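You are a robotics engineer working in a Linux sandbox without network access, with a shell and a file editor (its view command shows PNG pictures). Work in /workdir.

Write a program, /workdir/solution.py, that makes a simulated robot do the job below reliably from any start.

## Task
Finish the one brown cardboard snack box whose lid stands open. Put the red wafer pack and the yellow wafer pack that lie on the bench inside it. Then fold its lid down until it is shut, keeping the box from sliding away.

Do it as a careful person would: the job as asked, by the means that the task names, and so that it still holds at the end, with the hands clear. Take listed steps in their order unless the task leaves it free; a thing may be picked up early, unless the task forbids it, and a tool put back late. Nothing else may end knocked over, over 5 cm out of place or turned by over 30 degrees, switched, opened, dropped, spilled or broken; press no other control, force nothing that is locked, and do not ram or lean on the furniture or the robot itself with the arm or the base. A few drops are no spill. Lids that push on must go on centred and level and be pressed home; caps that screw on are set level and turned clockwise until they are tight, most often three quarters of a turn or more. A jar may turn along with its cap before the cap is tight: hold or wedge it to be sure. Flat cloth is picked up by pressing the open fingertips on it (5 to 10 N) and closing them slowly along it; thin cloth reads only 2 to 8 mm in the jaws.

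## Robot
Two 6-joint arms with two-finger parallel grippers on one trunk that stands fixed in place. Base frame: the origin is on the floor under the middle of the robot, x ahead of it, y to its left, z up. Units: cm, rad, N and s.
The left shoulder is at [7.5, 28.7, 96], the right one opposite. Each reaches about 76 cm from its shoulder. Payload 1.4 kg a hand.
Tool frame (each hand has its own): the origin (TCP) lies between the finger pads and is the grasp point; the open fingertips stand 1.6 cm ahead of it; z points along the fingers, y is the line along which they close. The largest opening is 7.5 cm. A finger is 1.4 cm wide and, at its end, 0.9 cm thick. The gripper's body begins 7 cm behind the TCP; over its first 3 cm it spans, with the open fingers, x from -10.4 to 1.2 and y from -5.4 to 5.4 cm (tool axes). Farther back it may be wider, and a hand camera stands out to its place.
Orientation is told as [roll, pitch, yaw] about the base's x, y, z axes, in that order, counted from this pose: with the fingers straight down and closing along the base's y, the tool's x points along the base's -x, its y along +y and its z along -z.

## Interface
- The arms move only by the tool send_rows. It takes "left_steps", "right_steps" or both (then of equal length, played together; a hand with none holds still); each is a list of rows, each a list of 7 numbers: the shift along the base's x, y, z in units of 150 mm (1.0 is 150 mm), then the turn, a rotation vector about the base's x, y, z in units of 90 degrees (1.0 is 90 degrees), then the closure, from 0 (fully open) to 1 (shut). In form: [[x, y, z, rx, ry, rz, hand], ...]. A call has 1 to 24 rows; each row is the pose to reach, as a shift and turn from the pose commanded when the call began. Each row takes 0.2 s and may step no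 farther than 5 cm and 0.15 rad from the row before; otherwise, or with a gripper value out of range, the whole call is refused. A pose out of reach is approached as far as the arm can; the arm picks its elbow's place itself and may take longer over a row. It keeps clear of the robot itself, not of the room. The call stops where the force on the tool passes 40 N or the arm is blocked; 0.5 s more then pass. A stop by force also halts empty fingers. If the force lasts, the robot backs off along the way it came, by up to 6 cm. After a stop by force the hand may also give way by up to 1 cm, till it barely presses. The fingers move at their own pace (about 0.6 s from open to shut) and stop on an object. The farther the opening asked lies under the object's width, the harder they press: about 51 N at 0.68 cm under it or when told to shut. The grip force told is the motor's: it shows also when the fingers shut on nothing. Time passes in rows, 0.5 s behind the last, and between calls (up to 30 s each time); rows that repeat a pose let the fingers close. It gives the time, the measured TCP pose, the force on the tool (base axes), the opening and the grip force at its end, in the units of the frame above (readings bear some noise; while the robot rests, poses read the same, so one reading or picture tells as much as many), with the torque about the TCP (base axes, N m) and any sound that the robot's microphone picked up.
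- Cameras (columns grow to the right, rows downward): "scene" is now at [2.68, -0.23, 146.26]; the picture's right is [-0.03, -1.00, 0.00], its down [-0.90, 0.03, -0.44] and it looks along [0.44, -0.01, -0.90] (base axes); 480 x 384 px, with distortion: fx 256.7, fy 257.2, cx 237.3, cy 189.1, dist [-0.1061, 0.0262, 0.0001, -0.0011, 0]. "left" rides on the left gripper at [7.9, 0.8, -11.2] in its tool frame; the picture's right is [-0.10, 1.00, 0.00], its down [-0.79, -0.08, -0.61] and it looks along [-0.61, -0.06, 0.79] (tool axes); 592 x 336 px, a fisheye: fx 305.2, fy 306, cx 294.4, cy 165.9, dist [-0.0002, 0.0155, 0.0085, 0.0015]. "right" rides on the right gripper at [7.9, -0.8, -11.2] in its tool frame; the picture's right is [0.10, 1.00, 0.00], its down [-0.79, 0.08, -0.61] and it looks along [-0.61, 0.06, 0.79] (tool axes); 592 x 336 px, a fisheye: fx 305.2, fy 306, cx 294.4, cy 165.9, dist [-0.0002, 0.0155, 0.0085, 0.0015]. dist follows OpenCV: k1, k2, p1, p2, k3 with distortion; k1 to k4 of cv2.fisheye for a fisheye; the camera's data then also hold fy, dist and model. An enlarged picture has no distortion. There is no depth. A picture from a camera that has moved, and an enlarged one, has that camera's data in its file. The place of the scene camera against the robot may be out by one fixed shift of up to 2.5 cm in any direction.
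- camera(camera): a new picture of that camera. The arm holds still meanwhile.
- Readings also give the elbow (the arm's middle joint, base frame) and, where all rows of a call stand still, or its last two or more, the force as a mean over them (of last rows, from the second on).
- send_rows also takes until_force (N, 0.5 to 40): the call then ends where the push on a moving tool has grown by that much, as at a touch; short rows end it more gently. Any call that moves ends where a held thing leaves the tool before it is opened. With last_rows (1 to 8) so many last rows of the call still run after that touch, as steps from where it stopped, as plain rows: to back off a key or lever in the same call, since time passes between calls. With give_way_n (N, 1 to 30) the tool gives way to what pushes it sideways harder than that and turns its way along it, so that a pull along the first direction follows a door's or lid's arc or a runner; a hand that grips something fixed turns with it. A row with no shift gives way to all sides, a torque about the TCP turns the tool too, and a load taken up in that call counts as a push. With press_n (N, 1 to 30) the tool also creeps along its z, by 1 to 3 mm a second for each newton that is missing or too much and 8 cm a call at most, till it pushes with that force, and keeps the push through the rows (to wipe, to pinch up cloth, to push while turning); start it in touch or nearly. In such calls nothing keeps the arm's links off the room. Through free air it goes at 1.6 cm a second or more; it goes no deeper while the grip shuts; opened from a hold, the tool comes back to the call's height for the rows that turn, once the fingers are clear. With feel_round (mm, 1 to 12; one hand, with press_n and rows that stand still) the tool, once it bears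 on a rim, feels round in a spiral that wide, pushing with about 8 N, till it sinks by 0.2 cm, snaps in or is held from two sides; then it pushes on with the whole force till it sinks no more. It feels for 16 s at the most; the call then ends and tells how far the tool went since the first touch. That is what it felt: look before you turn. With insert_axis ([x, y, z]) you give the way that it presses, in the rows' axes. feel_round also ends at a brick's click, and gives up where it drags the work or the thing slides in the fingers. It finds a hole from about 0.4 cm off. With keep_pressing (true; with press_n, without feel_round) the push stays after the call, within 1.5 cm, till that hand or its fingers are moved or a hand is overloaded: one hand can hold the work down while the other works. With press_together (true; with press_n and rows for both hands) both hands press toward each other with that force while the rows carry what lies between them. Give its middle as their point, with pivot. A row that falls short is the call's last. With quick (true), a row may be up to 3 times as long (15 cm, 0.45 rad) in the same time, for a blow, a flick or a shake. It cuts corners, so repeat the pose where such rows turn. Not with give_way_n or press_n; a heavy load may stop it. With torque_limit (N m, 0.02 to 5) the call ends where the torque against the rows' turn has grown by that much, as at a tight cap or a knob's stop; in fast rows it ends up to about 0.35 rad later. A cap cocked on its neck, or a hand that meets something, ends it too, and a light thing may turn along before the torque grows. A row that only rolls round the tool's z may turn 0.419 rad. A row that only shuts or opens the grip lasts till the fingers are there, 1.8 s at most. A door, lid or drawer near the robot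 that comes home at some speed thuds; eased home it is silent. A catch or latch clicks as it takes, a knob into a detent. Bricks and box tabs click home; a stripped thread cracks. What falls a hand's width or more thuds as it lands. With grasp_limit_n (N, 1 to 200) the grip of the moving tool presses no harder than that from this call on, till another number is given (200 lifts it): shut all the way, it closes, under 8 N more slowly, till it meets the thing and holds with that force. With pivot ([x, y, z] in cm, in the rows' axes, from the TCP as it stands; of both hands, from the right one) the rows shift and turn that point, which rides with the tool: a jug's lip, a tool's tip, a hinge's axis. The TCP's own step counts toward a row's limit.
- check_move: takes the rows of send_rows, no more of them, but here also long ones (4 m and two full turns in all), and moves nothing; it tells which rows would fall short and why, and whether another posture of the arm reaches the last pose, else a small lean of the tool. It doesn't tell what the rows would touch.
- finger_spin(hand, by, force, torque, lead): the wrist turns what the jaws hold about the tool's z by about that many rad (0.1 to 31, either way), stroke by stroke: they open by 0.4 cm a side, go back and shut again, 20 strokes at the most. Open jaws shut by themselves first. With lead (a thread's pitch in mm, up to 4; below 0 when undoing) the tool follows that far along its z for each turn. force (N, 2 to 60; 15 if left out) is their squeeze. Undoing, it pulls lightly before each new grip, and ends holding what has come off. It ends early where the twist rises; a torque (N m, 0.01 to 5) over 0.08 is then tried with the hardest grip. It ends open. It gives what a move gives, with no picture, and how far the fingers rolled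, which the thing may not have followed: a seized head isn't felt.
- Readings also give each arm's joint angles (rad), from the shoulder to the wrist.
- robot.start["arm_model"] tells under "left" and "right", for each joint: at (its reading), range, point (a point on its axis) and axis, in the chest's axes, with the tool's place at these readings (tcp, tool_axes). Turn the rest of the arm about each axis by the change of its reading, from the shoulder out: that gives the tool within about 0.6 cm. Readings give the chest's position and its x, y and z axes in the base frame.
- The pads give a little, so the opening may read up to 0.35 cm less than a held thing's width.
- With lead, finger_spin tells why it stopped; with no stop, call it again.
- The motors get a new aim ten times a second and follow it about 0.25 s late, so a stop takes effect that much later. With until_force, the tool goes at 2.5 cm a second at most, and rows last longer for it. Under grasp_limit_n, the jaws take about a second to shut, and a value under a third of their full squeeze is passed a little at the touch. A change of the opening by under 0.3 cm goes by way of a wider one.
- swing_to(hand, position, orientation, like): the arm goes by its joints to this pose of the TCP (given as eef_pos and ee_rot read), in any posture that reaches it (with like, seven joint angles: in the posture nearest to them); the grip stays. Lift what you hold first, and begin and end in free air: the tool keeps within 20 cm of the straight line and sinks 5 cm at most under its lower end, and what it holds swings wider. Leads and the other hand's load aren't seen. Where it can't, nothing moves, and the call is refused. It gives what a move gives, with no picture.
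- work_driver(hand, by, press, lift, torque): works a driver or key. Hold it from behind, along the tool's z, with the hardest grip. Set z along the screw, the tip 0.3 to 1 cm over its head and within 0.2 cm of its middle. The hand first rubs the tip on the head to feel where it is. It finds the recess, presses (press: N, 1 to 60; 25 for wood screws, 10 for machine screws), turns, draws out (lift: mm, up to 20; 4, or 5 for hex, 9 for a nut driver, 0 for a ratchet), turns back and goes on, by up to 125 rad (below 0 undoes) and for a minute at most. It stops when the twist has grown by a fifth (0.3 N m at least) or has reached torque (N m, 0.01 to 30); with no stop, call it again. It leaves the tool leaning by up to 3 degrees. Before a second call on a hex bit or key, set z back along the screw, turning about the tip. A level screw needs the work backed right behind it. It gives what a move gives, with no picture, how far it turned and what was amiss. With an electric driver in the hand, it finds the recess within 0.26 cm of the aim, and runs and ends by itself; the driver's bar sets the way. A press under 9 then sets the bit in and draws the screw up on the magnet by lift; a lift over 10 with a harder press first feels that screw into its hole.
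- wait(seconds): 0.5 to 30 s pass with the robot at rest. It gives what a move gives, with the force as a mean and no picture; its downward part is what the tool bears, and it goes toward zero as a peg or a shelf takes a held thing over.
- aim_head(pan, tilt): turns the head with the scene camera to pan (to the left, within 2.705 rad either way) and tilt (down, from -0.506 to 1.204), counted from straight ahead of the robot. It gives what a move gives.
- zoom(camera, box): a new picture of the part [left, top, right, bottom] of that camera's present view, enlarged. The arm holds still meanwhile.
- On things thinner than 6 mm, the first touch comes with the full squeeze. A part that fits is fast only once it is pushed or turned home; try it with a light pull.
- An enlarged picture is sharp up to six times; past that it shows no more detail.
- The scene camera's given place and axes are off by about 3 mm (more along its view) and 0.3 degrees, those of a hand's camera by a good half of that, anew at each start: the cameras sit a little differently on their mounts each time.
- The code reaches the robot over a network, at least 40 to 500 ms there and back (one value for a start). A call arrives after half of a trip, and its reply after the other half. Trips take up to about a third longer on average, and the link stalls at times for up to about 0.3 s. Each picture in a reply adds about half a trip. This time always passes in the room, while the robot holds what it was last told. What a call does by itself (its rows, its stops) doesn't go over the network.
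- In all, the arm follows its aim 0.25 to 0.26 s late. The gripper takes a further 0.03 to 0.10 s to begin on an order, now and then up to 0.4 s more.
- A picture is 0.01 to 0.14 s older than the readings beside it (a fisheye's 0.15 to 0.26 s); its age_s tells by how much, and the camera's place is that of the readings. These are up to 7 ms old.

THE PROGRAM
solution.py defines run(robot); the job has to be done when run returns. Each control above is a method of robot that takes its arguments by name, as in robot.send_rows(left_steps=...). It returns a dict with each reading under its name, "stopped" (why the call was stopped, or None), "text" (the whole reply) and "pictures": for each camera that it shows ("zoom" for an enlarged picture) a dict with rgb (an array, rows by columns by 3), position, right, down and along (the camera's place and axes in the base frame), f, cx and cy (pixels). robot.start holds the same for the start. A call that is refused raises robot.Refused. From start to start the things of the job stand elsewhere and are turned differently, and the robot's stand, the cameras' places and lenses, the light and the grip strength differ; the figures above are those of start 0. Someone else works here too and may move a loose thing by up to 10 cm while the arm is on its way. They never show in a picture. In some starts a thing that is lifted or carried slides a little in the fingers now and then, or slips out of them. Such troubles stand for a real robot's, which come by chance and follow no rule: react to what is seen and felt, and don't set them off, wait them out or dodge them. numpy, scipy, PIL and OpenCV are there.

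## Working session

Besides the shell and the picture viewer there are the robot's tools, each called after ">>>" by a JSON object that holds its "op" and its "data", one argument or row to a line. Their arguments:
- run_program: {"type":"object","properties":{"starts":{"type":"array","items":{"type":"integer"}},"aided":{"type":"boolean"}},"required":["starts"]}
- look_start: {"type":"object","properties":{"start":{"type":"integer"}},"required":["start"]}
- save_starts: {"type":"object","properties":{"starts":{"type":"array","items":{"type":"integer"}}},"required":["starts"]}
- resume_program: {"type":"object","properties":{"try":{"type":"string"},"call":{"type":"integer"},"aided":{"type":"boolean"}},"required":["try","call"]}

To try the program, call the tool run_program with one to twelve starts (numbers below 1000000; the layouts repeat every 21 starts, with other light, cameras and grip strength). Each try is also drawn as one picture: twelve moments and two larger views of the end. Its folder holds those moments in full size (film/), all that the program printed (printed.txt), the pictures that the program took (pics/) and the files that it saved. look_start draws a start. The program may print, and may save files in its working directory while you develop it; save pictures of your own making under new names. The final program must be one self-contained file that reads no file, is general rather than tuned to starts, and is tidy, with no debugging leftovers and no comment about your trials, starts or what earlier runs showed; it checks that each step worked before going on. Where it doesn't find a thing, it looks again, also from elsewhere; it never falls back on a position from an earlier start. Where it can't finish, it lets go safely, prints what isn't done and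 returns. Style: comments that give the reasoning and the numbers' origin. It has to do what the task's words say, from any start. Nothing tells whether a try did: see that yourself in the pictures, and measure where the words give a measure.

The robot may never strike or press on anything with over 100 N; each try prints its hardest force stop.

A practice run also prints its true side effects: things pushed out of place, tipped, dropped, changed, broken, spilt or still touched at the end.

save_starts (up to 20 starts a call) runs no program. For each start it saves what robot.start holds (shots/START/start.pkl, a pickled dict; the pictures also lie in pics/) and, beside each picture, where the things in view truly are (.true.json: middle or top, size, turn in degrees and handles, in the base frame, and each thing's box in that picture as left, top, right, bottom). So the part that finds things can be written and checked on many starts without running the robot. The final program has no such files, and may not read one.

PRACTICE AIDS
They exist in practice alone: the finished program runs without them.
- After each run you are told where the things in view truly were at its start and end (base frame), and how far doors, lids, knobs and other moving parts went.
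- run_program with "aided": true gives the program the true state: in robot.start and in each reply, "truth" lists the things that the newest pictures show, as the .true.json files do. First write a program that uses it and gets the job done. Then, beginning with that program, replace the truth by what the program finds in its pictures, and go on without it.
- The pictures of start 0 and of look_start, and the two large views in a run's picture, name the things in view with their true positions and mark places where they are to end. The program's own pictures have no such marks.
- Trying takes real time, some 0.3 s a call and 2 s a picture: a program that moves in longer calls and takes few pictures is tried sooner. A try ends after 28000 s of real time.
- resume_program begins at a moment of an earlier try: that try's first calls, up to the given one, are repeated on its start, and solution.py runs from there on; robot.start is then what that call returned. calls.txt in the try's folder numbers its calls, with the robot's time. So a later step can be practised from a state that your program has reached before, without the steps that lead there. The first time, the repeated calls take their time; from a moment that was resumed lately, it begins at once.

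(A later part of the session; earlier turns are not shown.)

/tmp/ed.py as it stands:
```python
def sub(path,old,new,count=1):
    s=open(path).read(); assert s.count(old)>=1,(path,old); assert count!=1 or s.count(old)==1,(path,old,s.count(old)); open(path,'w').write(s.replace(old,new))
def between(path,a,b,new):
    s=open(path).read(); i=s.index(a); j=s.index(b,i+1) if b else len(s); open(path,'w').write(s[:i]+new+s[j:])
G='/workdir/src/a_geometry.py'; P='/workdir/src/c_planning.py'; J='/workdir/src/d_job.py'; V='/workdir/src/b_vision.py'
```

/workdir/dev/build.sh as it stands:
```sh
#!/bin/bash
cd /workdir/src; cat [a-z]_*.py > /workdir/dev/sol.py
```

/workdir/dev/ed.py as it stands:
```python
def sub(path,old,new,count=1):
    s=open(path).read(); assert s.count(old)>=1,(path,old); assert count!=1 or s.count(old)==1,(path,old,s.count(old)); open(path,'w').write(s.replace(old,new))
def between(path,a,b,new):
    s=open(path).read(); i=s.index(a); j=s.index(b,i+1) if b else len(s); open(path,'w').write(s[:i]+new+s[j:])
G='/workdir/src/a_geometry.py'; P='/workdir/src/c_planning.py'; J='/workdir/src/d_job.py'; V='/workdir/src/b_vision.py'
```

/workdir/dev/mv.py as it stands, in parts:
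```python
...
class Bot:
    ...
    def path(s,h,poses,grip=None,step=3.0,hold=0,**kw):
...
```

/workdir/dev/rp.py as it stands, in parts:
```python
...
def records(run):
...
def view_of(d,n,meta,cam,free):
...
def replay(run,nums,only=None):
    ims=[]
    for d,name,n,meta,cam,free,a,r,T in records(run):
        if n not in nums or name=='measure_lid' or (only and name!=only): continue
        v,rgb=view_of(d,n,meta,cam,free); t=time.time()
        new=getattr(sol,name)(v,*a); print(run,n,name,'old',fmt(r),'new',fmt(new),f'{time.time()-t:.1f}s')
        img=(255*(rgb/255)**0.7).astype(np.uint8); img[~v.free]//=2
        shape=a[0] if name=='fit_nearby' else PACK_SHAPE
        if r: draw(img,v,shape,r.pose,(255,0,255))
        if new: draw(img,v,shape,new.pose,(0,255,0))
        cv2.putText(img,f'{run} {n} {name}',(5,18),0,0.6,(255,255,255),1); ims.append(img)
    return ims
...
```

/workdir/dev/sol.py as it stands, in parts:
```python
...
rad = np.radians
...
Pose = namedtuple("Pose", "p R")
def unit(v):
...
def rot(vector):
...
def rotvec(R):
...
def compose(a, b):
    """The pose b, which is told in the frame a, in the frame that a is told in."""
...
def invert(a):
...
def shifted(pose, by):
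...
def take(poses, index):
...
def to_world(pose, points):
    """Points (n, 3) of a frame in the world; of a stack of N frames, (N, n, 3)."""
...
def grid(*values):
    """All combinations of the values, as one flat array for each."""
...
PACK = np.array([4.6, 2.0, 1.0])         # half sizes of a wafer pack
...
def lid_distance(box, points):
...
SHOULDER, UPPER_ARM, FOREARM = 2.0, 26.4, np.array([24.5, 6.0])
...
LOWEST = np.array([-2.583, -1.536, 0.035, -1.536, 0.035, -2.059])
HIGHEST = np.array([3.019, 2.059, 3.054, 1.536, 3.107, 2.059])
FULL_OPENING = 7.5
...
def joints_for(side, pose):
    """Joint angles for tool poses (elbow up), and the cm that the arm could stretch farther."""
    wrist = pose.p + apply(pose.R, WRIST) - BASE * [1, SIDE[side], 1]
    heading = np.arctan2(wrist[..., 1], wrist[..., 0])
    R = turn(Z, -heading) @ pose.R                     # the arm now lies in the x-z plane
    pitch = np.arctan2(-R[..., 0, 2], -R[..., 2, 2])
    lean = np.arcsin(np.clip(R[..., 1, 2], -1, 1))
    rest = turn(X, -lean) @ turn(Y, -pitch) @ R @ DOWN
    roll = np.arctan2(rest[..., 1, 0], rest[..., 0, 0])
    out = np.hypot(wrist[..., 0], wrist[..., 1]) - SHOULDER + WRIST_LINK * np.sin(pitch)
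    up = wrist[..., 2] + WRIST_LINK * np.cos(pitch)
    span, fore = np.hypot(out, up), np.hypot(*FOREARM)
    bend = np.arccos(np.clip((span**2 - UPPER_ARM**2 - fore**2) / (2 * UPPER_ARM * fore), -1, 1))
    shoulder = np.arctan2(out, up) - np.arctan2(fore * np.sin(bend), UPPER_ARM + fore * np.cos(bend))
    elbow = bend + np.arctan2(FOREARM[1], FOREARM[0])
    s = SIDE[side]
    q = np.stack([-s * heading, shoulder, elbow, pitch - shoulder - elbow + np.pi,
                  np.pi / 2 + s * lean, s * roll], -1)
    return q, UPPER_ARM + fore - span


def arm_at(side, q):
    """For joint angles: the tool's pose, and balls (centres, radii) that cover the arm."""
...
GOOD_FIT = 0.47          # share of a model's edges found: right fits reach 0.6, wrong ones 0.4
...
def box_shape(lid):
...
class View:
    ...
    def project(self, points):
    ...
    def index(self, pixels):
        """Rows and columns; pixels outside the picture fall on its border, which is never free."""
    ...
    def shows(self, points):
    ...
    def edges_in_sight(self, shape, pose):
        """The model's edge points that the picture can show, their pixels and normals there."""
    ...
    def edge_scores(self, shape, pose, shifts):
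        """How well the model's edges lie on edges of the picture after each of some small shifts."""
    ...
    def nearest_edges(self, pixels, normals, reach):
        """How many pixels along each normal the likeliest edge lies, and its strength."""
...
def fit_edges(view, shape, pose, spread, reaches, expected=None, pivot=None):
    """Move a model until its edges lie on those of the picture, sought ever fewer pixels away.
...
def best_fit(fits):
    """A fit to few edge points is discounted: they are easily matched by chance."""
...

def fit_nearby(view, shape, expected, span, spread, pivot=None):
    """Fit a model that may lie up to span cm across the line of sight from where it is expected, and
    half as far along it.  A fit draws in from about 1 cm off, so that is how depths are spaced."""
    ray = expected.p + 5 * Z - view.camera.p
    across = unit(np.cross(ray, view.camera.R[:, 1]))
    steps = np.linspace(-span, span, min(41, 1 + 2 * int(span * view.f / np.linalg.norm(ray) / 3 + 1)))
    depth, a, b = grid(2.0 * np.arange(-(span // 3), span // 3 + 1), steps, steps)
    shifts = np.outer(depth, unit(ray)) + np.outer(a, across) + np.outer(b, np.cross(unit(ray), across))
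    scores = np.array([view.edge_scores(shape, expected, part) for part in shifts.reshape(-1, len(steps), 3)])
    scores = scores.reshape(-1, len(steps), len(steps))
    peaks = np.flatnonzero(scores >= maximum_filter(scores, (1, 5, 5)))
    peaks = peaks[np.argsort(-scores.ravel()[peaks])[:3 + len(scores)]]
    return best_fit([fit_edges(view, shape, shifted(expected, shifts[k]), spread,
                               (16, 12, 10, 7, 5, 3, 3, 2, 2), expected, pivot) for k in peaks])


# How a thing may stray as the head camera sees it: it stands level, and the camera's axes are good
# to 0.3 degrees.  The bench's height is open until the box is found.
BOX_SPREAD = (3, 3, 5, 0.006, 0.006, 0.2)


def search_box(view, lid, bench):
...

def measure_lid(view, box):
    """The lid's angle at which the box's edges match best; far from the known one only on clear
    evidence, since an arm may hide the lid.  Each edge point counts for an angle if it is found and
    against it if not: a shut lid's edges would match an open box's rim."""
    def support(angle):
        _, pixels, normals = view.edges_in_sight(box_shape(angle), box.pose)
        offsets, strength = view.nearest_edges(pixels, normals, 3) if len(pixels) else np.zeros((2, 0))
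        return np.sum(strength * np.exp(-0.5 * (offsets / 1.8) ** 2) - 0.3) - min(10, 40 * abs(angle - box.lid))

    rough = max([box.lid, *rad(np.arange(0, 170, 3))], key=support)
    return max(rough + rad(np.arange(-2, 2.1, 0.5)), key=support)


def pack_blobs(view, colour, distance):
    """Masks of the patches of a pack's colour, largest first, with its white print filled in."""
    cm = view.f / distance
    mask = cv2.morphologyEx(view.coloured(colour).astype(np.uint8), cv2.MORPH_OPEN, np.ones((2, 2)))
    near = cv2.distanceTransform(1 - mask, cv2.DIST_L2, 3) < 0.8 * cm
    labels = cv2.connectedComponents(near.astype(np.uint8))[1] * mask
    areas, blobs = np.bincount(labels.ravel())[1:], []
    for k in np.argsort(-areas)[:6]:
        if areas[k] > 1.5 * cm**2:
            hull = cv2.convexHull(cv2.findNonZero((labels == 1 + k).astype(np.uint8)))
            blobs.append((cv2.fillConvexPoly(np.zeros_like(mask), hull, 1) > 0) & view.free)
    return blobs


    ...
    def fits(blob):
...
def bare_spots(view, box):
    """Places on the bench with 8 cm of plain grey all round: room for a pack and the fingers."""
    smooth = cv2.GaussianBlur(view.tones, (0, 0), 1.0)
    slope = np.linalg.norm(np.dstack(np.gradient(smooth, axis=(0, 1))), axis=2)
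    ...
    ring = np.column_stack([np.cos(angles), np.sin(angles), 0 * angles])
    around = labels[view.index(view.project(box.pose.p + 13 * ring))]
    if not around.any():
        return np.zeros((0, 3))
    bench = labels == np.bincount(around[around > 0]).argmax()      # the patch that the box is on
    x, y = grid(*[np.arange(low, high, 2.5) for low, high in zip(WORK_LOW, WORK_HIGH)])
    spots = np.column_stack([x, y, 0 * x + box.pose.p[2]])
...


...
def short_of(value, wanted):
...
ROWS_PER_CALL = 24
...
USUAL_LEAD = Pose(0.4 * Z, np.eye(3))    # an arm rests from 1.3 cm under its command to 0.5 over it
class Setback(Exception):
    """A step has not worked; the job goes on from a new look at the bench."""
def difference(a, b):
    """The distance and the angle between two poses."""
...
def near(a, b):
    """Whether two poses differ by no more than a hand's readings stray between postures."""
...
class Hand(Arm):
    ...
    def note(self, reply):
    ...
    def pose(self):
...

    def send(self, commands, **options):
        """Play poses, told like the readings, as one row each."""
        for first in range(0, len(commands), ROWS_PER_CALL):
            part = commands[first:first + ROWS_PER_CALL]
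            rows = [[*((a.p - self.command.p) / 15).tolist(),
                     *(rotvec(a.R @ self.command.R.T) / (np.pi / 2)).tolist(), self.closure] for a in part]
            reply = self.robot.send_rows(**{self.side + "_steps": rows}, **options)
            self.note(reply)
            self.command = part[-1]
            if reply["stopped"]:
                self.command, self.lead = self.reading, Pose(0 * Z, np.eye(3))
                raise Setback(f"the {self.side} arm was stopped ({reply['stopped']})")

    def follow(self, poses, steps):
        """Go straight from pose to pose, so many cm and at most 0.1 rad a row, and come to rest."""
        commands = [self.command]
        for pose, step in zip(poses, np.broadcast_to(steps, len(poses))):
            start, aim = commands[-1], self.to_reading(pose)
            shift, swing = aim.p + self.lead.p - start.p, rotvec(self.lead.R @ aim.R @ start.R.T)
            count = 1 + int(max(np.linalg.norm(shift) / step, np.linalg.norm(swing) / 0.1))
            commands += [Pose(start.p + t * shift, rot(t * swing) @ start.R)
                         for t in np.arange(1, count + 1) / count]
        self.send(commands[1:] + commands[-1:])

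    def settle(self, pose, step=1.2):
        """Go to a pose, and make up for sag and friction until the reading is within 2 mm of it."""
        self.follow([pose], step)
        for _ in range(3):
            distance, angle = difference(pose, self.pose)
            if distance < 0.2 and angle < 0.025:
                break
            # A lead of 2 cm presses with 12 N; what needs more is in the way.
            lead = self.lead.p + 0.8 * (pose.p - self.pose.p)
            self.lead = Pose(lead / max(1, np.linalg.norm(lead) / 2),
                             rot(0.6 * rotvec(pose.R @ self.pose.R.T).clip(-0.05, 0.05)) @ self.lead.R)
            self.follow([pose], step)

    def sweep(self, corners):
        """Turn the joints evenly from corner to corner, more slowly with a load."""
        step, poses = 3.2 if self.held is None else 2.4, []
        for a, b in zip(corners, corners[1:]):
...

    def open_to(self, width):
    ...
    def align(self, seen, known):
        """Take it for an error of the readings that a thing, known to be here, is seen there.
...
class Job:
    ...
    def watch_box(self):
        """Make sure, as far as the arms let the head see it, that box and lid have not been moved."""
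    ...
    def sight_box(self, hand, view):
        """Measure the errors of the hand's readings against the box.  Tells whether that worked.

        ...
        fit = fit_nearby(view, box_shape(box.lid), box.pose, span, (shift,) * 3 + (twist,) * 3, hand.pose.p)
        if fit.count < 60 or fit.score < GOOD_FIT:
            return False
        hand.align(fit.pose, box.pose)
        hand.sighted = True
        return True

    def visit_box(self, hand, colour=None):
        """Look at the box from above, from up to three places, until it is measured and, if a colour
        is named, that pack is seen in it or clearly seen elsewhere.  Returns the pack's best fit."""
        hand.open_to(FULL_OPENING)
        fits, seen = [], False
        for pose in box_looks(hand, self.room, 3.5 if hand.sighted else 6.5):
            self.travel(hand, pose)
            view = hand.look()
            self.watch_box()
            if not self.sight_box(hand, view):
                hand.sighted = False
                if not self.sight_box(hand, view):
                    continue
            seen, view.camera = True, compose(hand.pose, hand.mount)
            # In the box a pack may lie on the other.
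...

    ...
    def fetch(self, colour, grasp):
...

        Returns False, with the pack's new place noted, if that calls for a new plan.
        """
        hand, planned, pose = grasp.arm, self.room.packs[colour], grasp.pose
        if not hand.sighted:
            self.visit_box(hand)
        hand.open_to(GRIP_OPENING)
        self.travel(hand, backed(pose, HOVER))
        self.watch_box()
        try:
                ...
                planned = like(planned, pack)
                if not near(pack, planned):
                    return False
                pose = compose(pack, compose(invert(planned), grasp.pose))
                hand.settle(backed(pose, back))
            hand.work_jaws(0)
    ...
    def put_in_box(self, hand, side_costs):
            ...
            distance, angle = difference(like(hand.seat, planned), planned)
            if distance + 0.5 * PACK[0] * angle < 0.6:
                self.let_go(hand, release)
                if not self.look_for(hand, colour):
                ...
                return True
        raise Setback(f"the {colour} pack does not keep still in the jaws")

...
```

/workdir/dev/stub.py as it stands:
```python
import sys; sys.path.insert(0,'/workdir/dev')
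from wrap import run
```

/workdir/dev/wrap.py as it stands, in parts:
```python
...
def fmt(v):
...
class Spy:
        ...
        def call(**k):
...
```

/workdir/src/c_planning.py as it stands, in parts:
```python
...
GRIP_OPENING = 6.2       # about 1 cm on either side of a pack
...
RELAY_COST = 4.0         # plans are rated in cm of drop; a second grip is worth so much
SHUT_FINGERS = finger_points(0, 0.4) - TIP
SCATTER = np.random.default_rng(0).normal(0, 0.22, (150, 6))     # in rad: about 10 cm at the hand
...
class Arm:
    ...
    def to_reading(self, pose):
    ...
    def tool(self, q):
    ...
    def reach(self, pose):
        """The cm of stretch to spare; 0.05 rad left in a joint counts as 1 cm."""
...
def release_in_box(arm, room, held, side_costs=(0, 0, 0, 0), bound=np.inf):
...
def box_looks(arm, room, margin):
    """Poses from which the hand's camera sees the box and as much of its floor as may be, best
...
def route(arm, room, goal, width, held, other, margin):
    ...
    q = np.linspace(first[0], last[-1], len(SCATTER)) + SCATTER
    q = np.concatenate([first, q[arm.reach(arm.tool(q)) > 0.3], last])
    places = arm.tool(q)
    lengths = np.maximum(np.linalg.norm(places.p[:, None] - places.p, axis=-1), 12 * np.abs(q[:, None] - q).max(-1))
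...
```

```bash
cd /workdir/dev; export OMP_NUM_THREADS=1 OPENBLAS_NUM_THREADS=1; cat > t18.py <<'EOF'
from rp import *
for d,name,n,meta,cam,free,a,r,T in records('/workdir/runs/019_start21'):
    if name=='fit_nearby' and n in (12,15):
        v,rgb=view_of(d,n,meta,cam,free); shape,expected,span,spread,pivot=a
        rng=np.random.default_rng(0); fits=[]
        t=time.time()
        for k in range(60):
            s=rng.normal(size=6)*[1.5,1.5,1.5,.04,.04,.04]; R=rot(s[3:])
            f=fit_edges(v,shape,Pose(pivot+R@(expected.p-pivot)+s[:3],R@expected.R),spread,(16,12,10,7,5,3,3,2,2),expected,pivot); fits.append(f)
        fits.sort(key=lambda f:-f.score); print(n,time.time()-t,np.round([f.score for f in fits[:20]],2)); print(fmt(fits[0]),fmt(expected))
        ray = expected.p + 5 * Z - v.camera.p; across = unit(np.cross(ray, v.camera.R[:, 1]))
        steps = np.linspace(-span, span, 41)
        depth, A, B = grid(2.0 * np.arange(-(span // 3), span // 3 + 1), steps, steps)
        shifts = np.outer(depth, unit(ray)) + np.outer(A, across) + np.outer(B, np.cross(unit(ray), across))
        scores = np.array([v.edge_scores(shape, expected, part) for part in shifts.reshape(-1, len(steps), 3)]).reshape(-1,41,41)
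        peaks = np.flatnonzero(scores >= maximum_filter(scores, (1, 5, 5))); peaks = peaks[np.argsort(-scores.ravel()[peaks])[:30]]
        for k in peaks: 
            f=fit_edges(v, shape, shifted(expected, shifts[k]), spread,(16, 12, 10, 7, 5, 3, 3, 2, 2), expected, pivot)
            print(f'({scores.ravel()[k]:.2f} {np.linalg.norm(shifts[k]):.1f} {f.score:.2f})',end=' ')
        print()
        if n==15: break
EOF
python3 t18.py | awk '!s[$0]++'
```

```text
12 6.636015892028809 [0.63 0.48 0.44 0.4  0.39 0.39 0.39 0.35 0.35 0.35 0.35 0.34 0.34 0.34 0.34 0.34 0.34 0.32 0.32 0.32]
Fit(0.63 n336 P([49.1 -2.1 71.6] z[-0.07 -0.07  0.99] y149)) P([46.7 -5.1 71.9] z[0. 0. 1.] y147)
(0.47 3.5 0.34) (0.45 4.9 0.28) (0.44 3.1 0.35) (0.43 0.5 0.37) (0.40 6.0 0.42) (0.40 2.1 0.36) (0.39 3.9 0.30) (0.39 3.5 0.31) (0.38 5.9 0.39) (0.37 4.0 0.30) (0.37 4.0 0.31) (0.36 4.3 0.33) (0.36 4.2 0.32) (0.36 2.1 0.33) (0.34 2.6 0.35) (0.34 4.4 0.32) (0.33 2.7 0.33) (0.32 5.4 0.26) (0.32 4.2 0.30) (0.32 4.4 0.35) (0.29 4.6 0.33) (0.29 5.6 0.24) (0.29 5.3 0.30) (0.28 6.7 0.32) (0.28 7.9 0.26) (0.27 5.1 0.32) (0.26 7.0 0.25) (0.26 5.2 0.26) (0.26 6.7 0.33) (0.26 6.7 0.24) 
12 6.548805236816406 [0.63 0.48 0.44 0.4  0.39 0.39 0.39 0.35 0.35 0.35 0.35 0.34 0.34 0.34 0.34 0.34 0.34 0.32 0.32 0.32]
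15 6.3578877449035645 [0.6  0.59 0.59 0.39 0.37 0.34 0.34 0.33 0.33 0.32 0.32 0.31 0.31 0.31 0.3  0.29 0.29 0.29 0.29 0.29]
Fit(0.60 n310 P([48.7 -2.3 72. ] z[-0.07 -0.05  1.  ] y148)) P([46.7 -5.1 71.9] z[0. 0. 1.] y147)
(0.50 3.3 0.48) (0.48 2.6 0.43) (0.47 4.1 0.42) (0.47 4.7 0.44) (0.45 5.7 0.54) (0.41 3.6 0.41) (0.37 0.3 0.24) (0.36 5.1 0.43) (0.34 3.8 0.23) (0.34 5.5 0.40) (0.33 5.6 0.33) (0.31 5.2 0.25) (0.30 6.8 0.26) (0.29 2.1 0.30) (0.29 2.6 0.31) (0.29 5.3 0.23) (0.29 7.2 0.34) (0.29 4.4 0.32) (0.29 6.4 0.24) (0.28 5.6 0.17) (0.28 4.4 0.21) (0.27 2.9 0.31) (0.27 4.6 0.24) (0.27 4.4 0.16) (0.25 3.8 0.30) (0.25 5.2 0.37) (0.24 7.0 0.38) (0.24 6.6 0.23) (0.24 7.5 0.22) (0.24 5.9 0.28) 
```

```bash
cd /workdir/dev; export OMP_NUM_THREADS=1 OPENBLAS_NUM_THREADS=1; cat > t19.py <<'EOF'
"""wide box search under random reading errors: t19.py part"""
from rp import *
import itertools
part=int(sys.argv[1]); cases=[]
for d in sorted(glob.glob('/workdir/runs/01[689]*')):
    if not glob.glob(d+'/rec.pkl'): continue
    seen=set()
    for _,name,n,meta,cam,free,a,r,T in records(d):
        if name=='fit_nearby' and len(a)==5 and n not in seen and a[2]>3 and r.score>0.55 and r.count>200:
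            seen.add(n); cases.append((d,n,meta,cam,free,a,r))
rng=np.random.default_rng(part); ok=bad=miss=0; t=time.time(); N=0
for d,n,meta,cam,free,a,r in cases[part::2]:
    v,rgb=view_of(d,n,meta,cam,free); shape,_,span,spread,pivot=a
    for k in range(2):
        R=rot(unit(rng.normal(size=3))*rad(rng.uniform(3,7))); s=unit(rng.normal(size=3))*rng.uniform(1,3)
        e=Pose(pivot+R@(r.pose.p-pivot)+s,R@r.pose.R)
        f=sol.fit_nearby(v,shape,e,span,spread,pivot); D=difference(f.pose,r.pose); N+=1
        if D[0]<0.6 and D[1]<0.035: ok+=1
        elif f.score>=0.47: bad+=1; print('BAD',d[-11:],n,f'{f.score:.2f} vs {r.score:.2f}',np.round(D,2))
        else: miss+=1; print('miss',d[-11:],n,f'{f.score:.2f} vs {r.score:.2f}',np.round(D,2))
print('ok',ok,'bad',bad,'miss',miss,(time.time()-t)/N)
EOF
python3 t19.py 0 > /tmp/a0 & python3 t19.py 1 > /tmp/a1; wait; cat /tmp/a0 /tmp/a1
```

```text
miss 019_start22 49 0.39 vs 0.61 [0.24 0.09]
miss 019_start22 49 0.38 vs 0.61 [0.22 0.09]
miss 019_start30 57 0.45 vs 0.57 [0.13 0.04]
ok 41 bad 0 miss 3 2.2979412891648034
miss 016_start16 54 0.44 vs 0.59 [0.18 0.05]
ok 41 bad 0 miss 1 2.3624361129034135
```

```bash
cd /workdir/dev; export OMP_NUM_THREADS=1 OPENBLAS_NUM_THREADS=1; cat > /tmp/e.py <<'EOF'
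import sys; sys.path.insert(0,'/workdir/dev')
from ed import *
between(V,"def fit_nearby(","# How a thing may stray",'''def fit_nearby(view, shape, expected, span, spread, pivot=None):
    """Fit a model that may lie up to span cm across the line of sight from where it is expected, and
    half as far along it.  A fit draws in from 1 cm and 0.04 rad off, which spaces the first guesses."""
    ray = expected.p + 5 * Z - view.camera.p
    across = unit(np.cross(ray, view.camera.R[:, 1]))
    steps = np.linspace(-span, span, min(33, 1 + 2 * int(span * view.f / np.linalg.norm(ray) / 3 + 1)))
    a, b = grid(steps, steps)
    shifts = np.outer(a, across) + np.outer(b, np.cross(unit(ray), across))
    twists = [t for t in itertools.product((0, -0.055, 0.055), repeat=3) if np.count_nonzero(t) in (0, 2)]
    guesses = []
    for depth, twist in itertools.product(np.arange(-(span // 3), span // 3 + 1), twists if spread[3] > 0.04 else twists[:1]):
        pose = Pose(expected.p + 2 * depth * unit(ray), rot(twist) @ expected.R)
        scores = view.edge_scores(shape, pose, shifts).reshape(len(steps), -1)
        peaks = np.flatnonzero(scores >= maximum_filter(scores, 5))
        guesses += [(scores.flat[k], shifted(pose, shifts[k])) for k in peaks]
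    guesses.sort(key=lambda guess: -guess[0])
    return best_fit([fit_edges(view, shape, pose, spread, (16, 12, 10, 7, 5, 3, 3, 2, 2), expected, pivot)
                     for _, pose in guesses[:int(2 * span)]])


''')
EOF
python3 /tmp/e.py; bash build.sh; python3 t15.py 019_start21:12,15; python3 t19.py 0 > /tmp/a0 & python3 t19.py 1 > /tmp/a1; wait; cat /tmp/a0 /tmp/a1
```

```text
/019_start21 12 span 6.5 Fit(0.42 n275 P([50.6 -1.1 69. ] z[-0.04 -0.01  1.  ] y149)) new Fit(0.63 n336 P([49.1 -2.1 71.6] z[-0.07 -0.07  0.99] y149)) expected P([46.7 -5.1 71.9] z[0. 0. 1.] y147)
/019_start21 15 span 6.5 Fit(0.54 n282 P([49.9 -0.6 69.6] z[-0.03  0.02  1.  ] y149)) new Fit(0.62 n346 P([48.7 -2.2 72. ] z[-0.06 -0.06  1.  ] y149)) expected P([46.7 -5.1 71.9] z[0. 0. 1.] y147)
ok 44 bad 0 miss 0 8.312569786201824
BAD 016_start16 54 0.72 vs 0.59 [0.11 0.04]
BAD 016_start16 54 0.72 vs 0.59 [0.11 0.04]
ok 40 bad 2 miss 0 8.258653249059405
```

```bash
cd /workdir; cat > solution.py <<'EOF'
import numpy as np,re
def run(robot):
    p=np.array(robot.start['left_eef_pos'])
    for y in (8,28,46):
        for x in (14,18,22,26,30,34):
            rows=[[(x-p[0])/15,(y-p[1])/15,(z-p[2])/15,0,0,0,0] for z in (100,97,94,91,88,85,82,79)]
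            t=robot.check_move(left_steps=rows)['text']
            print(y,x,re.sub(r'\s+',' ',t)[:150])
EOF
```

```text
(no output)
```

>>> {"op": "run_program", "data": {
  "starts": [0],
  "aided": true
}}

```text
start 0: the program ran to its end; ended at 5 s after 18 calls; force stops 0; side effects: none; picture: runs/022_start0/film.png
truly, at the start (base frame, cm): wafer pack middle [56.5, -34.4, 72.0], turned 17.0 degrees; snack box top [47.5, -5.5, 71.1], turned 147.0 degrees; wafer pack middle [45.5, 26.8, 72.0], turned -109.0 degrees; lid middle [42.9, -12.5, 83.8], turned to 117.4 degrees (shut 0.0, open 115.0); snack box middle [47.5, -5.5, 74.2], turned 147.0 degrees
truly, at the end (base frame, cm): wafer pack middle [56.5, -34.4, 72.0], turned 17.0 degrees; snack box top [47.5, -5.5, 71.1], turned 147.0 degrees; wafer pack middle [45.5, 26.8, 72.0], turned -109.0 degrees; lid middle [42.9, -12.5, 83.8], turned to 117.4 degrees (shut 0.0, open 115.0); snack box middle [47.5, -5.5, 74.2], turned 147.0 degrees
truly, parts that move: lid turns from 0 (shut) to 115 (open) degrees: 117.4 at the start, 117.4 to 117.4 on the way, 117.4 at the end
8 14 left hand would fall short: row 6, 7, 8 (row 6: the arm would meet the robot's body; short by 2.7 cm and 0.0 rad; no clear posture reaches the last po
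8 18 every row is in reach
8 22 every row is in reach
8 26 every row is in reach
8 30 every row is in reach
8 34 every row is in reach
28 14 left hand would fall short: row 1, 3, 4, 5, 6, 7, 8 (row 1: joint 4 at its end (1 is at the shoulder); short by 1.2 cm and 0.0 rad; no clear posture r
28 18 left hand would fall short: row 4, 5, 6, 7, 8 (row 4: the arm would meet the robot's body; short by 1.8 cm and 0.0 rad; no clear posture reaches the l
28 22 left hand would fall short: row 6, 7, 8 (row 6: the arm would meet the robot's body; short by 2.9 cm and 0.0 rad; another posture of the arm reaches t
28 26 every row is in reach
28 30 every row is in reach
28 34 every row is in reach
46 14 left hand would fall short: row 6, 7, 8 (row 6: the arm would meet the robot's body; short by 2.6 cm and 0.0 rad; no clear posture reaches the last po
46 18 every row is in reach
46 22 every row is in reach
46 26 every row is in reach
46 30 every row is in reach
46 34 every row is in reach
```

```bash
cd /workdir/dev; export OMP_NUM_THREADS=1 OPENBLAS_NUM_THREADS=1; cp stub.py ../solution.py; cat > /tmp/e.py <<'EOF'
import sys; sys.path.insert(0,'/workdir/dev')
from ed import *
# --- kinematics: never quite straight
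sub(G,'''    """Joint angles for tool poses (elbow up), and the cm that the arm could stretch farther."""''',
'''    """Joint angles for tool poses (elbow up), and the cm that the arm could stretch farther.

    A pose that is too far is drawn in till the elbow keeps 0.2 rad: straighter, the arm wobbles.
    """''')
sub(G,"/ (2 * UPPER_ARM * fore), -1, 1))","/ (2 * UPPER_ARM * fore), -1, np.cos(0.2)))")
# --- vision
between(V,"def measure_lid(","def pack_blobs(",'''def measure_lid(view, box):
    """The lid's angle at which the box's edges match best.

    Each edge point counts for an angle if it is found and against it if not.  The more of the box an
    arm hides, the clearer the evidence must be for any angle far from the known one.
    """
    def support(angle):
        _, pixels, normals = view.edges_in_sight(box_shape(angle), box.pose)
        offsets, strength = view.nearest_edges(pixels, normals, 3) if len(pixels) else np.zeros((2, 0))
        return np.sum(strength * np.exp(-0.5 * (offsets / 1.8) ** 2) - 0.3) - doubt * min(1, 4 * abs(angle - box.lid))

    doubt = 10 + 0.15 * np.sum(~view.shows(to_world(box.pose, box_shape(box.lid).points)))
    rough = max([box.lid, *rad(np.arange(0, 170, 3))], key=support)
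    return max(rough + rad(np.arange(-2, 2.1, 0.5)), key=support)


''')
between(V,"    around = labels[view.index(","    x, y = grid(*[np.arange(low, high, 2.5)",'''    # Beside and beyond the box there is surely bench; before it there may be the floor.
    bench = plain & np.isin(labels, labels[view.index(view.project(box.pose.p + 13 * ring[ring[:, 0] > 0]))])
''')
# --- routes
sub(P,"    q = np.concatenate([first, q[arm.reach(arm.tool(q)) > 0.3], last])\n",
      "    q = np.concatenate([first, q[(arm.reach(arm.tool(q)) > 1) & (arm.tool(q).p[:, 0] > STAND)], last])\n")
sub(P,"SHUT_FINGERS =","STAND = 26.0             # from this x on the hand is clear of the robot's stand, as check_move tells\nSHUT_FINGERS =")
# --- hand
between(J,"    def send(self","    def sweep(self",'''    def send(self, commands, **options):
        """Play poses, told like the readings, as one row each.

        Rows count from the pose last commanded.  A call that ends early leaves that near the reading.
        """
        for first in range(0, len(commands), ROWS_PER_CALL):
            part = commands[first:first + ROWS_PER_CALL]
            rows = [[*((a.p - self.command.p) / 15).tolist(),
                     *(rotvec(a.R @ self.command.R.T) / (np.pi / 2)).tolist(), self.closure] for a in part]
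            reply = self.robot.send_rows(**{self.side + "_steps": rows}, **options)
            self.note(reply)
            self.command = part[-1]
            if reply["stopped"] or "out of reach" in reply["text"]:
                self.command, self.lead = self.reading, USUAL_LEAD
                raise Setback(f"the {self.side} arm was stopped ({reply['stopped'] or 'out of reach'})")

    def within_reach(self, command):
        """A row that is out of reach would end its call."""
        return arm_at(self.side, joints_for(self.side, command)[0].clip(LOWEST + 0.02, HIGHEST - 0.02))[0]

    def follow(self, poses, steps):
        """Go straight from pose to pose, so many cm and at most 0.1 rad a row, and come to rest."""
        commands = [self.command]
        for pose, step in zip(poses, np.broadcast_to(steps, len(poses))):
            start, aim = commands[-1], self.to_reading(pose)
            aim = self.within_reach(Pose(aim.p + self.lead.p, self.lead.R @ aim.R))
            shift, swing = aim.p - start.p, rotvec(aim.R @ start.R.T)
            count = 1 + int(max(np.linalg.norm(shift) / step, np.linalg.norm(swing) / 0.1))
            commands += [self.within_reach(Pose(start.p + t * shift, rot(t * swing) @ start.R))
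                         for t in np.arange(1, count + 1) / count]
        self.send(commands[1:] + commands[-1:])

    def settle(self, pose, step=1.2):
        """Go to a pose, and make up for sag and friction until the reading is within 2 mm of it."""
        self.follow([pose], step)
        for _ in range(3):
            distance, angle = difference(pose, self.pose)
            if distance < 0.2 and angle < 0.025 or distance > 3:
                break
            # A lead of 2 cm presses with 12 N; what needs more is in the way.
            lead = self.lead.p + 0.8 * (pose.p - self.pose.p)
            self.lead = Pose(lead / max(1, np.linalg.norm(lead) / 2),
                             rot(0.6 * rotvec(pose.R @ self.pose.R.T).clip(-0.05, 0.05)) @ self.lead.R)
            self.follow([pose], step)
        if difference(pose, self.pose)[0] > 1.2:
            self.lead, self.sighted = USUAL_LEAD, False
            raise Setback(f"the {self.side} hand is held up on its way")

''')
sub(J,"""        if not hand.sighted:
            self.visit_box(hand)
        hand.open_to(GRIP_OPENING)
""","""        if not hand.sighted:
            self.visit_box(hand)
            return False
        hand.open_to(GRIP_OPENING)
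""")
sub(J,"Returns False, with the pack's new place noted, if that calls for a new plan.","Returns False if what the hand has measured of itself or of the pack calls for a new plan.")
sub(J,"""                if not near(pack, planned):
                    return False
                pose = compose(pack, compose(invert(planned), grasp.pose))
""","""                followed = compose(pack, compose(invert(planned), grasp.pose))
                if not near(pack, planned) or hand.reach(followed) < 0.4:
                    return False
                pose = followed
""")
sub(J,"""        for _ in range(3):
            plan = direct_plan""","""        for _ in range(5):
            plan = direct_plan""")
sub(J,"""        for _ in range(3):
            release = release_in_box(hand, self.room, hand.held, side_costs)
""","""        for _ in range(3):
            if not hand.sighted:
                self.visit_box(hand)
            release = release_in_box(hand, self.room, hand.held, side_costs)
""")
sub(J,"""            self.watch_box()
            self.sight_box(hand, view)
            # The plan stands if""","""            self.watch_box()
            self.sight_box(hand, view)
            # The plan stands if""")
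sub(J,"            if distance + 0.5 * PACK[0] * angle < 0.6:\n","            if hand.sighted and distance + 0.5 * PACK[0] * angle < 0.6:\n")
sub(J,'''raise Setback(f"the {colour} pack does not keep still in the jaws")''','''raise Setback(f"the {colour} pack cannot be lined up with the box")''')
sub(J,"""        if fit.count < 60 or fit.score < GOOD_FIT:
            return False
        hand.align(fit.pose, box.pose)
        hand.sighted = True
        return True
""","""        if fit.count < 60:                              # too little is in sight to tell either way
            return False
        hand.sighted = fit.score > GOOD_FIT
        if hand.sighted:
            hand.align(fit.pose, box.pose)
        return hand.sighted
""")
sub(J,"""        hand.open_to(FULL_OPENING)
        fits, seen = [], False
        for pose in box_looks(hand, self.room, 3.5 if hand.sighted else 6.5):
""","""        if not hand.held:
            hand.open_to(FULL_OPENING)
        fits, seen = [], False
        for pose in box_looks(hand, self.room, 3.5 if hand.sighted else 6.5):
""")
sub(J,"""            if not self.sight_box(hand, view):
                hand.sighted = False
                if not self.sight_box(hand, view):
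                    continue
""","""            if not (hand.sighted and self.sight_box(hand, view) or self.sight_box(hand, view)):
                continue
""")
sub(J,"""        self.sight_box(hand, view)
        hand.settle(pose)
""","""        self.sight_box(hand, view)
        if not hand.sighted:
            raise Setback(f"the {hand.side} hand is not where it is thought to be")
        hand.settle(pose)
""")
EOF
python3 /tmp/e.py; bash build.sh; grep -n "def box_looks" -A22 ../src/c_planning.py | head -30
```

```text
385:def box_looks(arm, room, margin):
386-    """Poses from which the hand's camera sees the box and as much of its floor as may be, best
387-    first and well apart.  The fingers leave the view free up to 25 degrees off the tool's z."""
388-    target = room.box.pose.p + 5 * Z
389-    swing, pitch, spin, off, distance = grid((-25, 0, 25), (0, 12, 24, 36, 48), (-80, -40, 0, 40, 80),
390-                                             (8, 16), (26, 31, 36))
391-    R = turn(Z, arm.heading(target) + rad(swing)) @ turn(Y, -rad(pitch)) @ turn(Z, rad(spin)) @ DOWN
392-    eyes = target - distance[:, None] * apply(R @ turn(Y, -rad(off)), Z)
393-    poses = Pose(eyes - apply(R, CAMERA), R)
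394-    index = np.flatnonzero(arm.reach(poses) > 2)
395-    index = index[arm.clearance(room, take(poses, index), FULL_OPENING) > margin]
396-    floor = np.column_stack(grid(np.linspace(-5.5, 5.5, 6), np.linspace(-4.5, 4.5, 6), [2.0]))
397-    faces = box_shape(room.box.lid).faces
398-    costs = [4 * hidden(to_local(room.box.pose, eyes[k]), floor, faces).mean() + distance[k] / 15
399-             + abs(spin[k]) / 100 + abs(swing[k]) / 80 + abs(off[k] - 16) / 40 for k in index]
400-    chosen = []
401-    for k in index[np.argsort(costs)]:
402-        if len(chosen) < 3 and all(np.linalg.norm(eyes[k] - eyes[j]) > 7 for j in chosen):
403-            chosen.append(k)
404-    return [take(poses, k) for k in chosen]
405-
406-
407-def route(arm, room, goal, width, held, other, margin):
```

```bash
cd /workdir/dev; export OMP_NUM_THREADS=1 OPENBLAS_NUM_THREADS=1; cat > /tmp/e.py <<'EOF'
import sys; sys.path.insert(0,'/workdir/dev')
from ed import *
sub(P,"def box_looks(arm, room, margin):","def box_looks(arm, room, held, margin):")
sub(P,"take(poses, index), FULL_OPENING) > margin]","take(poses, index), FULL_OPENING, held) > margin]")
sub(P,"""    first and well apart.  The fingers leave the view free up to 25 degrees off the tool's z.\"\"\"""",
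"""    first and well apart.  The fingers leave the view free up to 25 degrees off the tool's z, and a
    lid nearer than 15 cm would fill it.\"\"\"""")
sub(P,"""             + abs(spin[k]) / 100 + abs(swing[k]) / 80 + abs(off[k] - 16) / 40 for k in index]""",
"""             + short_of(lid_distance(room.box, eyes[k]), 15) / 5
             + abs(spin[k]) / 100 + abs(swing[k]) / 80 + abs(off[k] - 16) / 40 for k in index]""")
sub(J,"box_looks(hand, self.room, 3.5 if","box_looks(hand, self.room, hand.held, 3.5 if")
EOF
python3 /tmp/e.py; bash build.sh; sed -i "s/if name=='fit_nearby' and len(a)==5/if 0 and len(a)==5/; /^rows.sort/,\$d" t17.py; python3 t17.py
```

```text
lid 019_start21 461 known 0.0 old -0.5 new -1.0 true [119.9]
lid 019_start30 48 known 117.4 old 117.4 new 117.4 true [120.7]
112 [-120.9    -1.8    -0.1     0.64    0.7 ]
```

>>> {"op": "run_program", "data": {
  "starts": [21,23,25],
  "aided": true
}}

```text
start 21: the program ran to its end; ended at 293 s after 102 calls; force stops 0; side effects: none; picture: runs/023_start21/film.png
truly, at the start (base frame, cm): wafer pack middle [56.5, -34.4, 72.0], turned 17.0 degrees; snack box top [47.5, -5.5, 71.1], turned 147.0 degrees; wafer pack middle [45.5, 26.8, 72.0], turned -109.0 degrees; lid middle [42.9, -12.5, 83.8], turned to 117.4 degrees (shut 0.0, open 115.0); snack box middle [47.5, -5.5, 74.2], turned 147.0 degrees
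truly, at the end (base frame, cm): wafer pack middle [49.3, -2.8, 72.1], turned -35.0 degrees; wafer pack middle [47.0, -6.4, 72.1], turned -37.0 degrees; lid middle [48.8, -3.9, 77.0], turned to 0.8 degrees (shut 0.0, open 115.0)
truly, parts that move: lid turns from 0 (shut) to 115 (open) degrees: 117.4 at the start, -0 to 118.4 on the way, 0.8 at the end; left front corner flap turns from 0 (shut) to 90 (open) degrees: 3.6 at the start, 3.6 to 3.6 on the way, 3.6 at the end; left front corner flap turns from 0 (shut) to 90 (open) degrees: 1.1 at the start, 1.1 to 1.1 on the way, 1.1 at the end; right front corner flap turns from 0 (shut) to 90 (open) degrees: 0 at the start, 0 to 0 on the way, 0 at the end; front wall turns from 0 (shut) to 90 (open) degrees: 0 at the start, 0 to 0 on the way, 0 at the end; right side wall turns from 0 (shut) to 90 (open) degrees: 0 at the start, 0 to 0 on the way, 0 at the end; left side wall turns from 0 (shut) to 90 (open) degrees: 2.5 at the start, 2.2 to 2.5 on the way, 2.2 at the end; right front corner flap tab turns from 0 (shut) to 60 (open) degrees: 0.1 at the start, 0.1 to 0.1 on the way, 0.1 at the end
Both packs are in the box and its lid is shut.

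start 23: the program ran to its end; ended at 260 s after 109 calls; force stops 0; side effects: none; picture: runs/023_start23/film.png
truly, at the start (base frame, cm): wafer pack middle [43.5, -27.8, 72.0], turned -46.0 degrees; snack box top [43.9, -7.9, 71.1], turned -118.0 degrees; wafer pack middle [56.1, 13.7, 72.0], turned 107.0 degrees; lid middle [51.3, -11.8, 83.8], turned to 117.3 degrees (shut 0.0, open 115.0); snack box middle [43.9, -7.9, 74.2], turned -118.0 degrees
truly, at the end (base frame, cm): wafer pack middle [42.7, -9.9, 72.1], turned -26.0 degrees; snack box top [43.9, -7.7, 71.1], turned -118.0 degrees; wafer pack middle [45.1, -5.0, 72.1], turned 151.0 degrees; lid middle [43.0, -7.2, 77.0], turned to 0.8 degrees (shut 0.0, open 115.0)
truly, parts that move: lid turns from 0 (shut) to 115 (open) degrees: 117.3 at the start, -0 to 117.6 on the way, 0.8 at the end; front wall turns from 0 (shut) to 90 (open) degrees: 0 at the start, 0 to 0 on the way, 0 at the end; right front corner flap turns from 0 (shut) to 90 (open) degrees: 0 at the start, 0 to 0 on the way, 0 at the end; left front corner flap turns from 0 (shut) to 90 (open) degrees: 3.6 at the start, 3.6 to 3.6 on the way, 3.6 at the end; right front corner flap turns from 0 (shut) to 90 (open) degrees: 0 at the start, 0 to 0 on the way, 0 at the end; left front corner flap turns from 0 (shut) to 90 (open) degrees: 3.6 at the start, 3.6 to 3.6 on the way, 3.6 at the end; left front corner flap turns from 0 (shut) to 90 (open) degrees: 1.1 at the start, 1.1 to 1.1 on the way, 1.1 at the end; front wall turns from 0 (shut) to 90 (open) degrees: 0 at the start, 0 to 0 on the way, 0 at the end
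Both packs are in the box and its lid is shut.

start 25: the program ran to its end; ended at 266 s after 111 calls; force stops 0; side effects: none; picture: runs/023_start25/film.png
truly, at the start (base frame, cm): wafer pack middle [50.0, -22.2, 72.0], turned -156.0 degrees; snack box top [50.9, -7.0, 71.1], turned -111.0 degrees; wafer pack middle [61.0, 8.4, 72.0], turned 50.0 degrees; lid middle [58.8, -10.0, 83.8], turned to 117.4 degrees (shut 0.0, open 115.0); snack box middle [50.9, -7.0, 74.2], turned -111.0 degrees
truly, at the end (base frame, cm): wafer pack middle [50.1, -9.0, 72.1], turned 160.0 degrees; wafer pack middle [51.4, -4.7, 72.1], turned -21.0 degrees; lid middle [49.8, -6.6, 77.0], turned to 0.8 degrees (shut 0.0, open 115.0)
truly, parts that move: lid turns from 0 (shut) to 115 (open) degrees: 117.4 at the start, -0 to 118.5 on the way, 0.8 at the end; left front corner flap turns from 0 (shut) to 90 (open) degrees: 3.6 at the start, 3.6 to 3.6 on the way, 3.6 at the end; left front corner flap tab turns from 0 (shut) to 60 (open) degrees: -0 at the start, -0 to -0 on the way, -0 at the end; left front corner flap turns from 0 (shut) to 90 (open) degrees: 3.6 at the start, 3.6 to 3.6 on the way, 3.6 at the end; left front corner flap turns from 0 (shut) to 90 (open) degrees: 1.1 at the start, 1.1 to 1.1 on the way, 1.1 at the end; front wall turns from 0 (shut) to 90 (open) degrees: 0 at the start, 0 to 0 on the way, 0 at the end; front wall turns from 0 (shut) to 90 (open) degrees: 0 at the start, 0 to 0 on the way, 0 at the end; right front corner flap turns from 0 (shut) to 90 (open) degrees: 0 at the start, 0 to 0 on the way, 0 at the end
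Both packs are in the box and its lid is shut.
```

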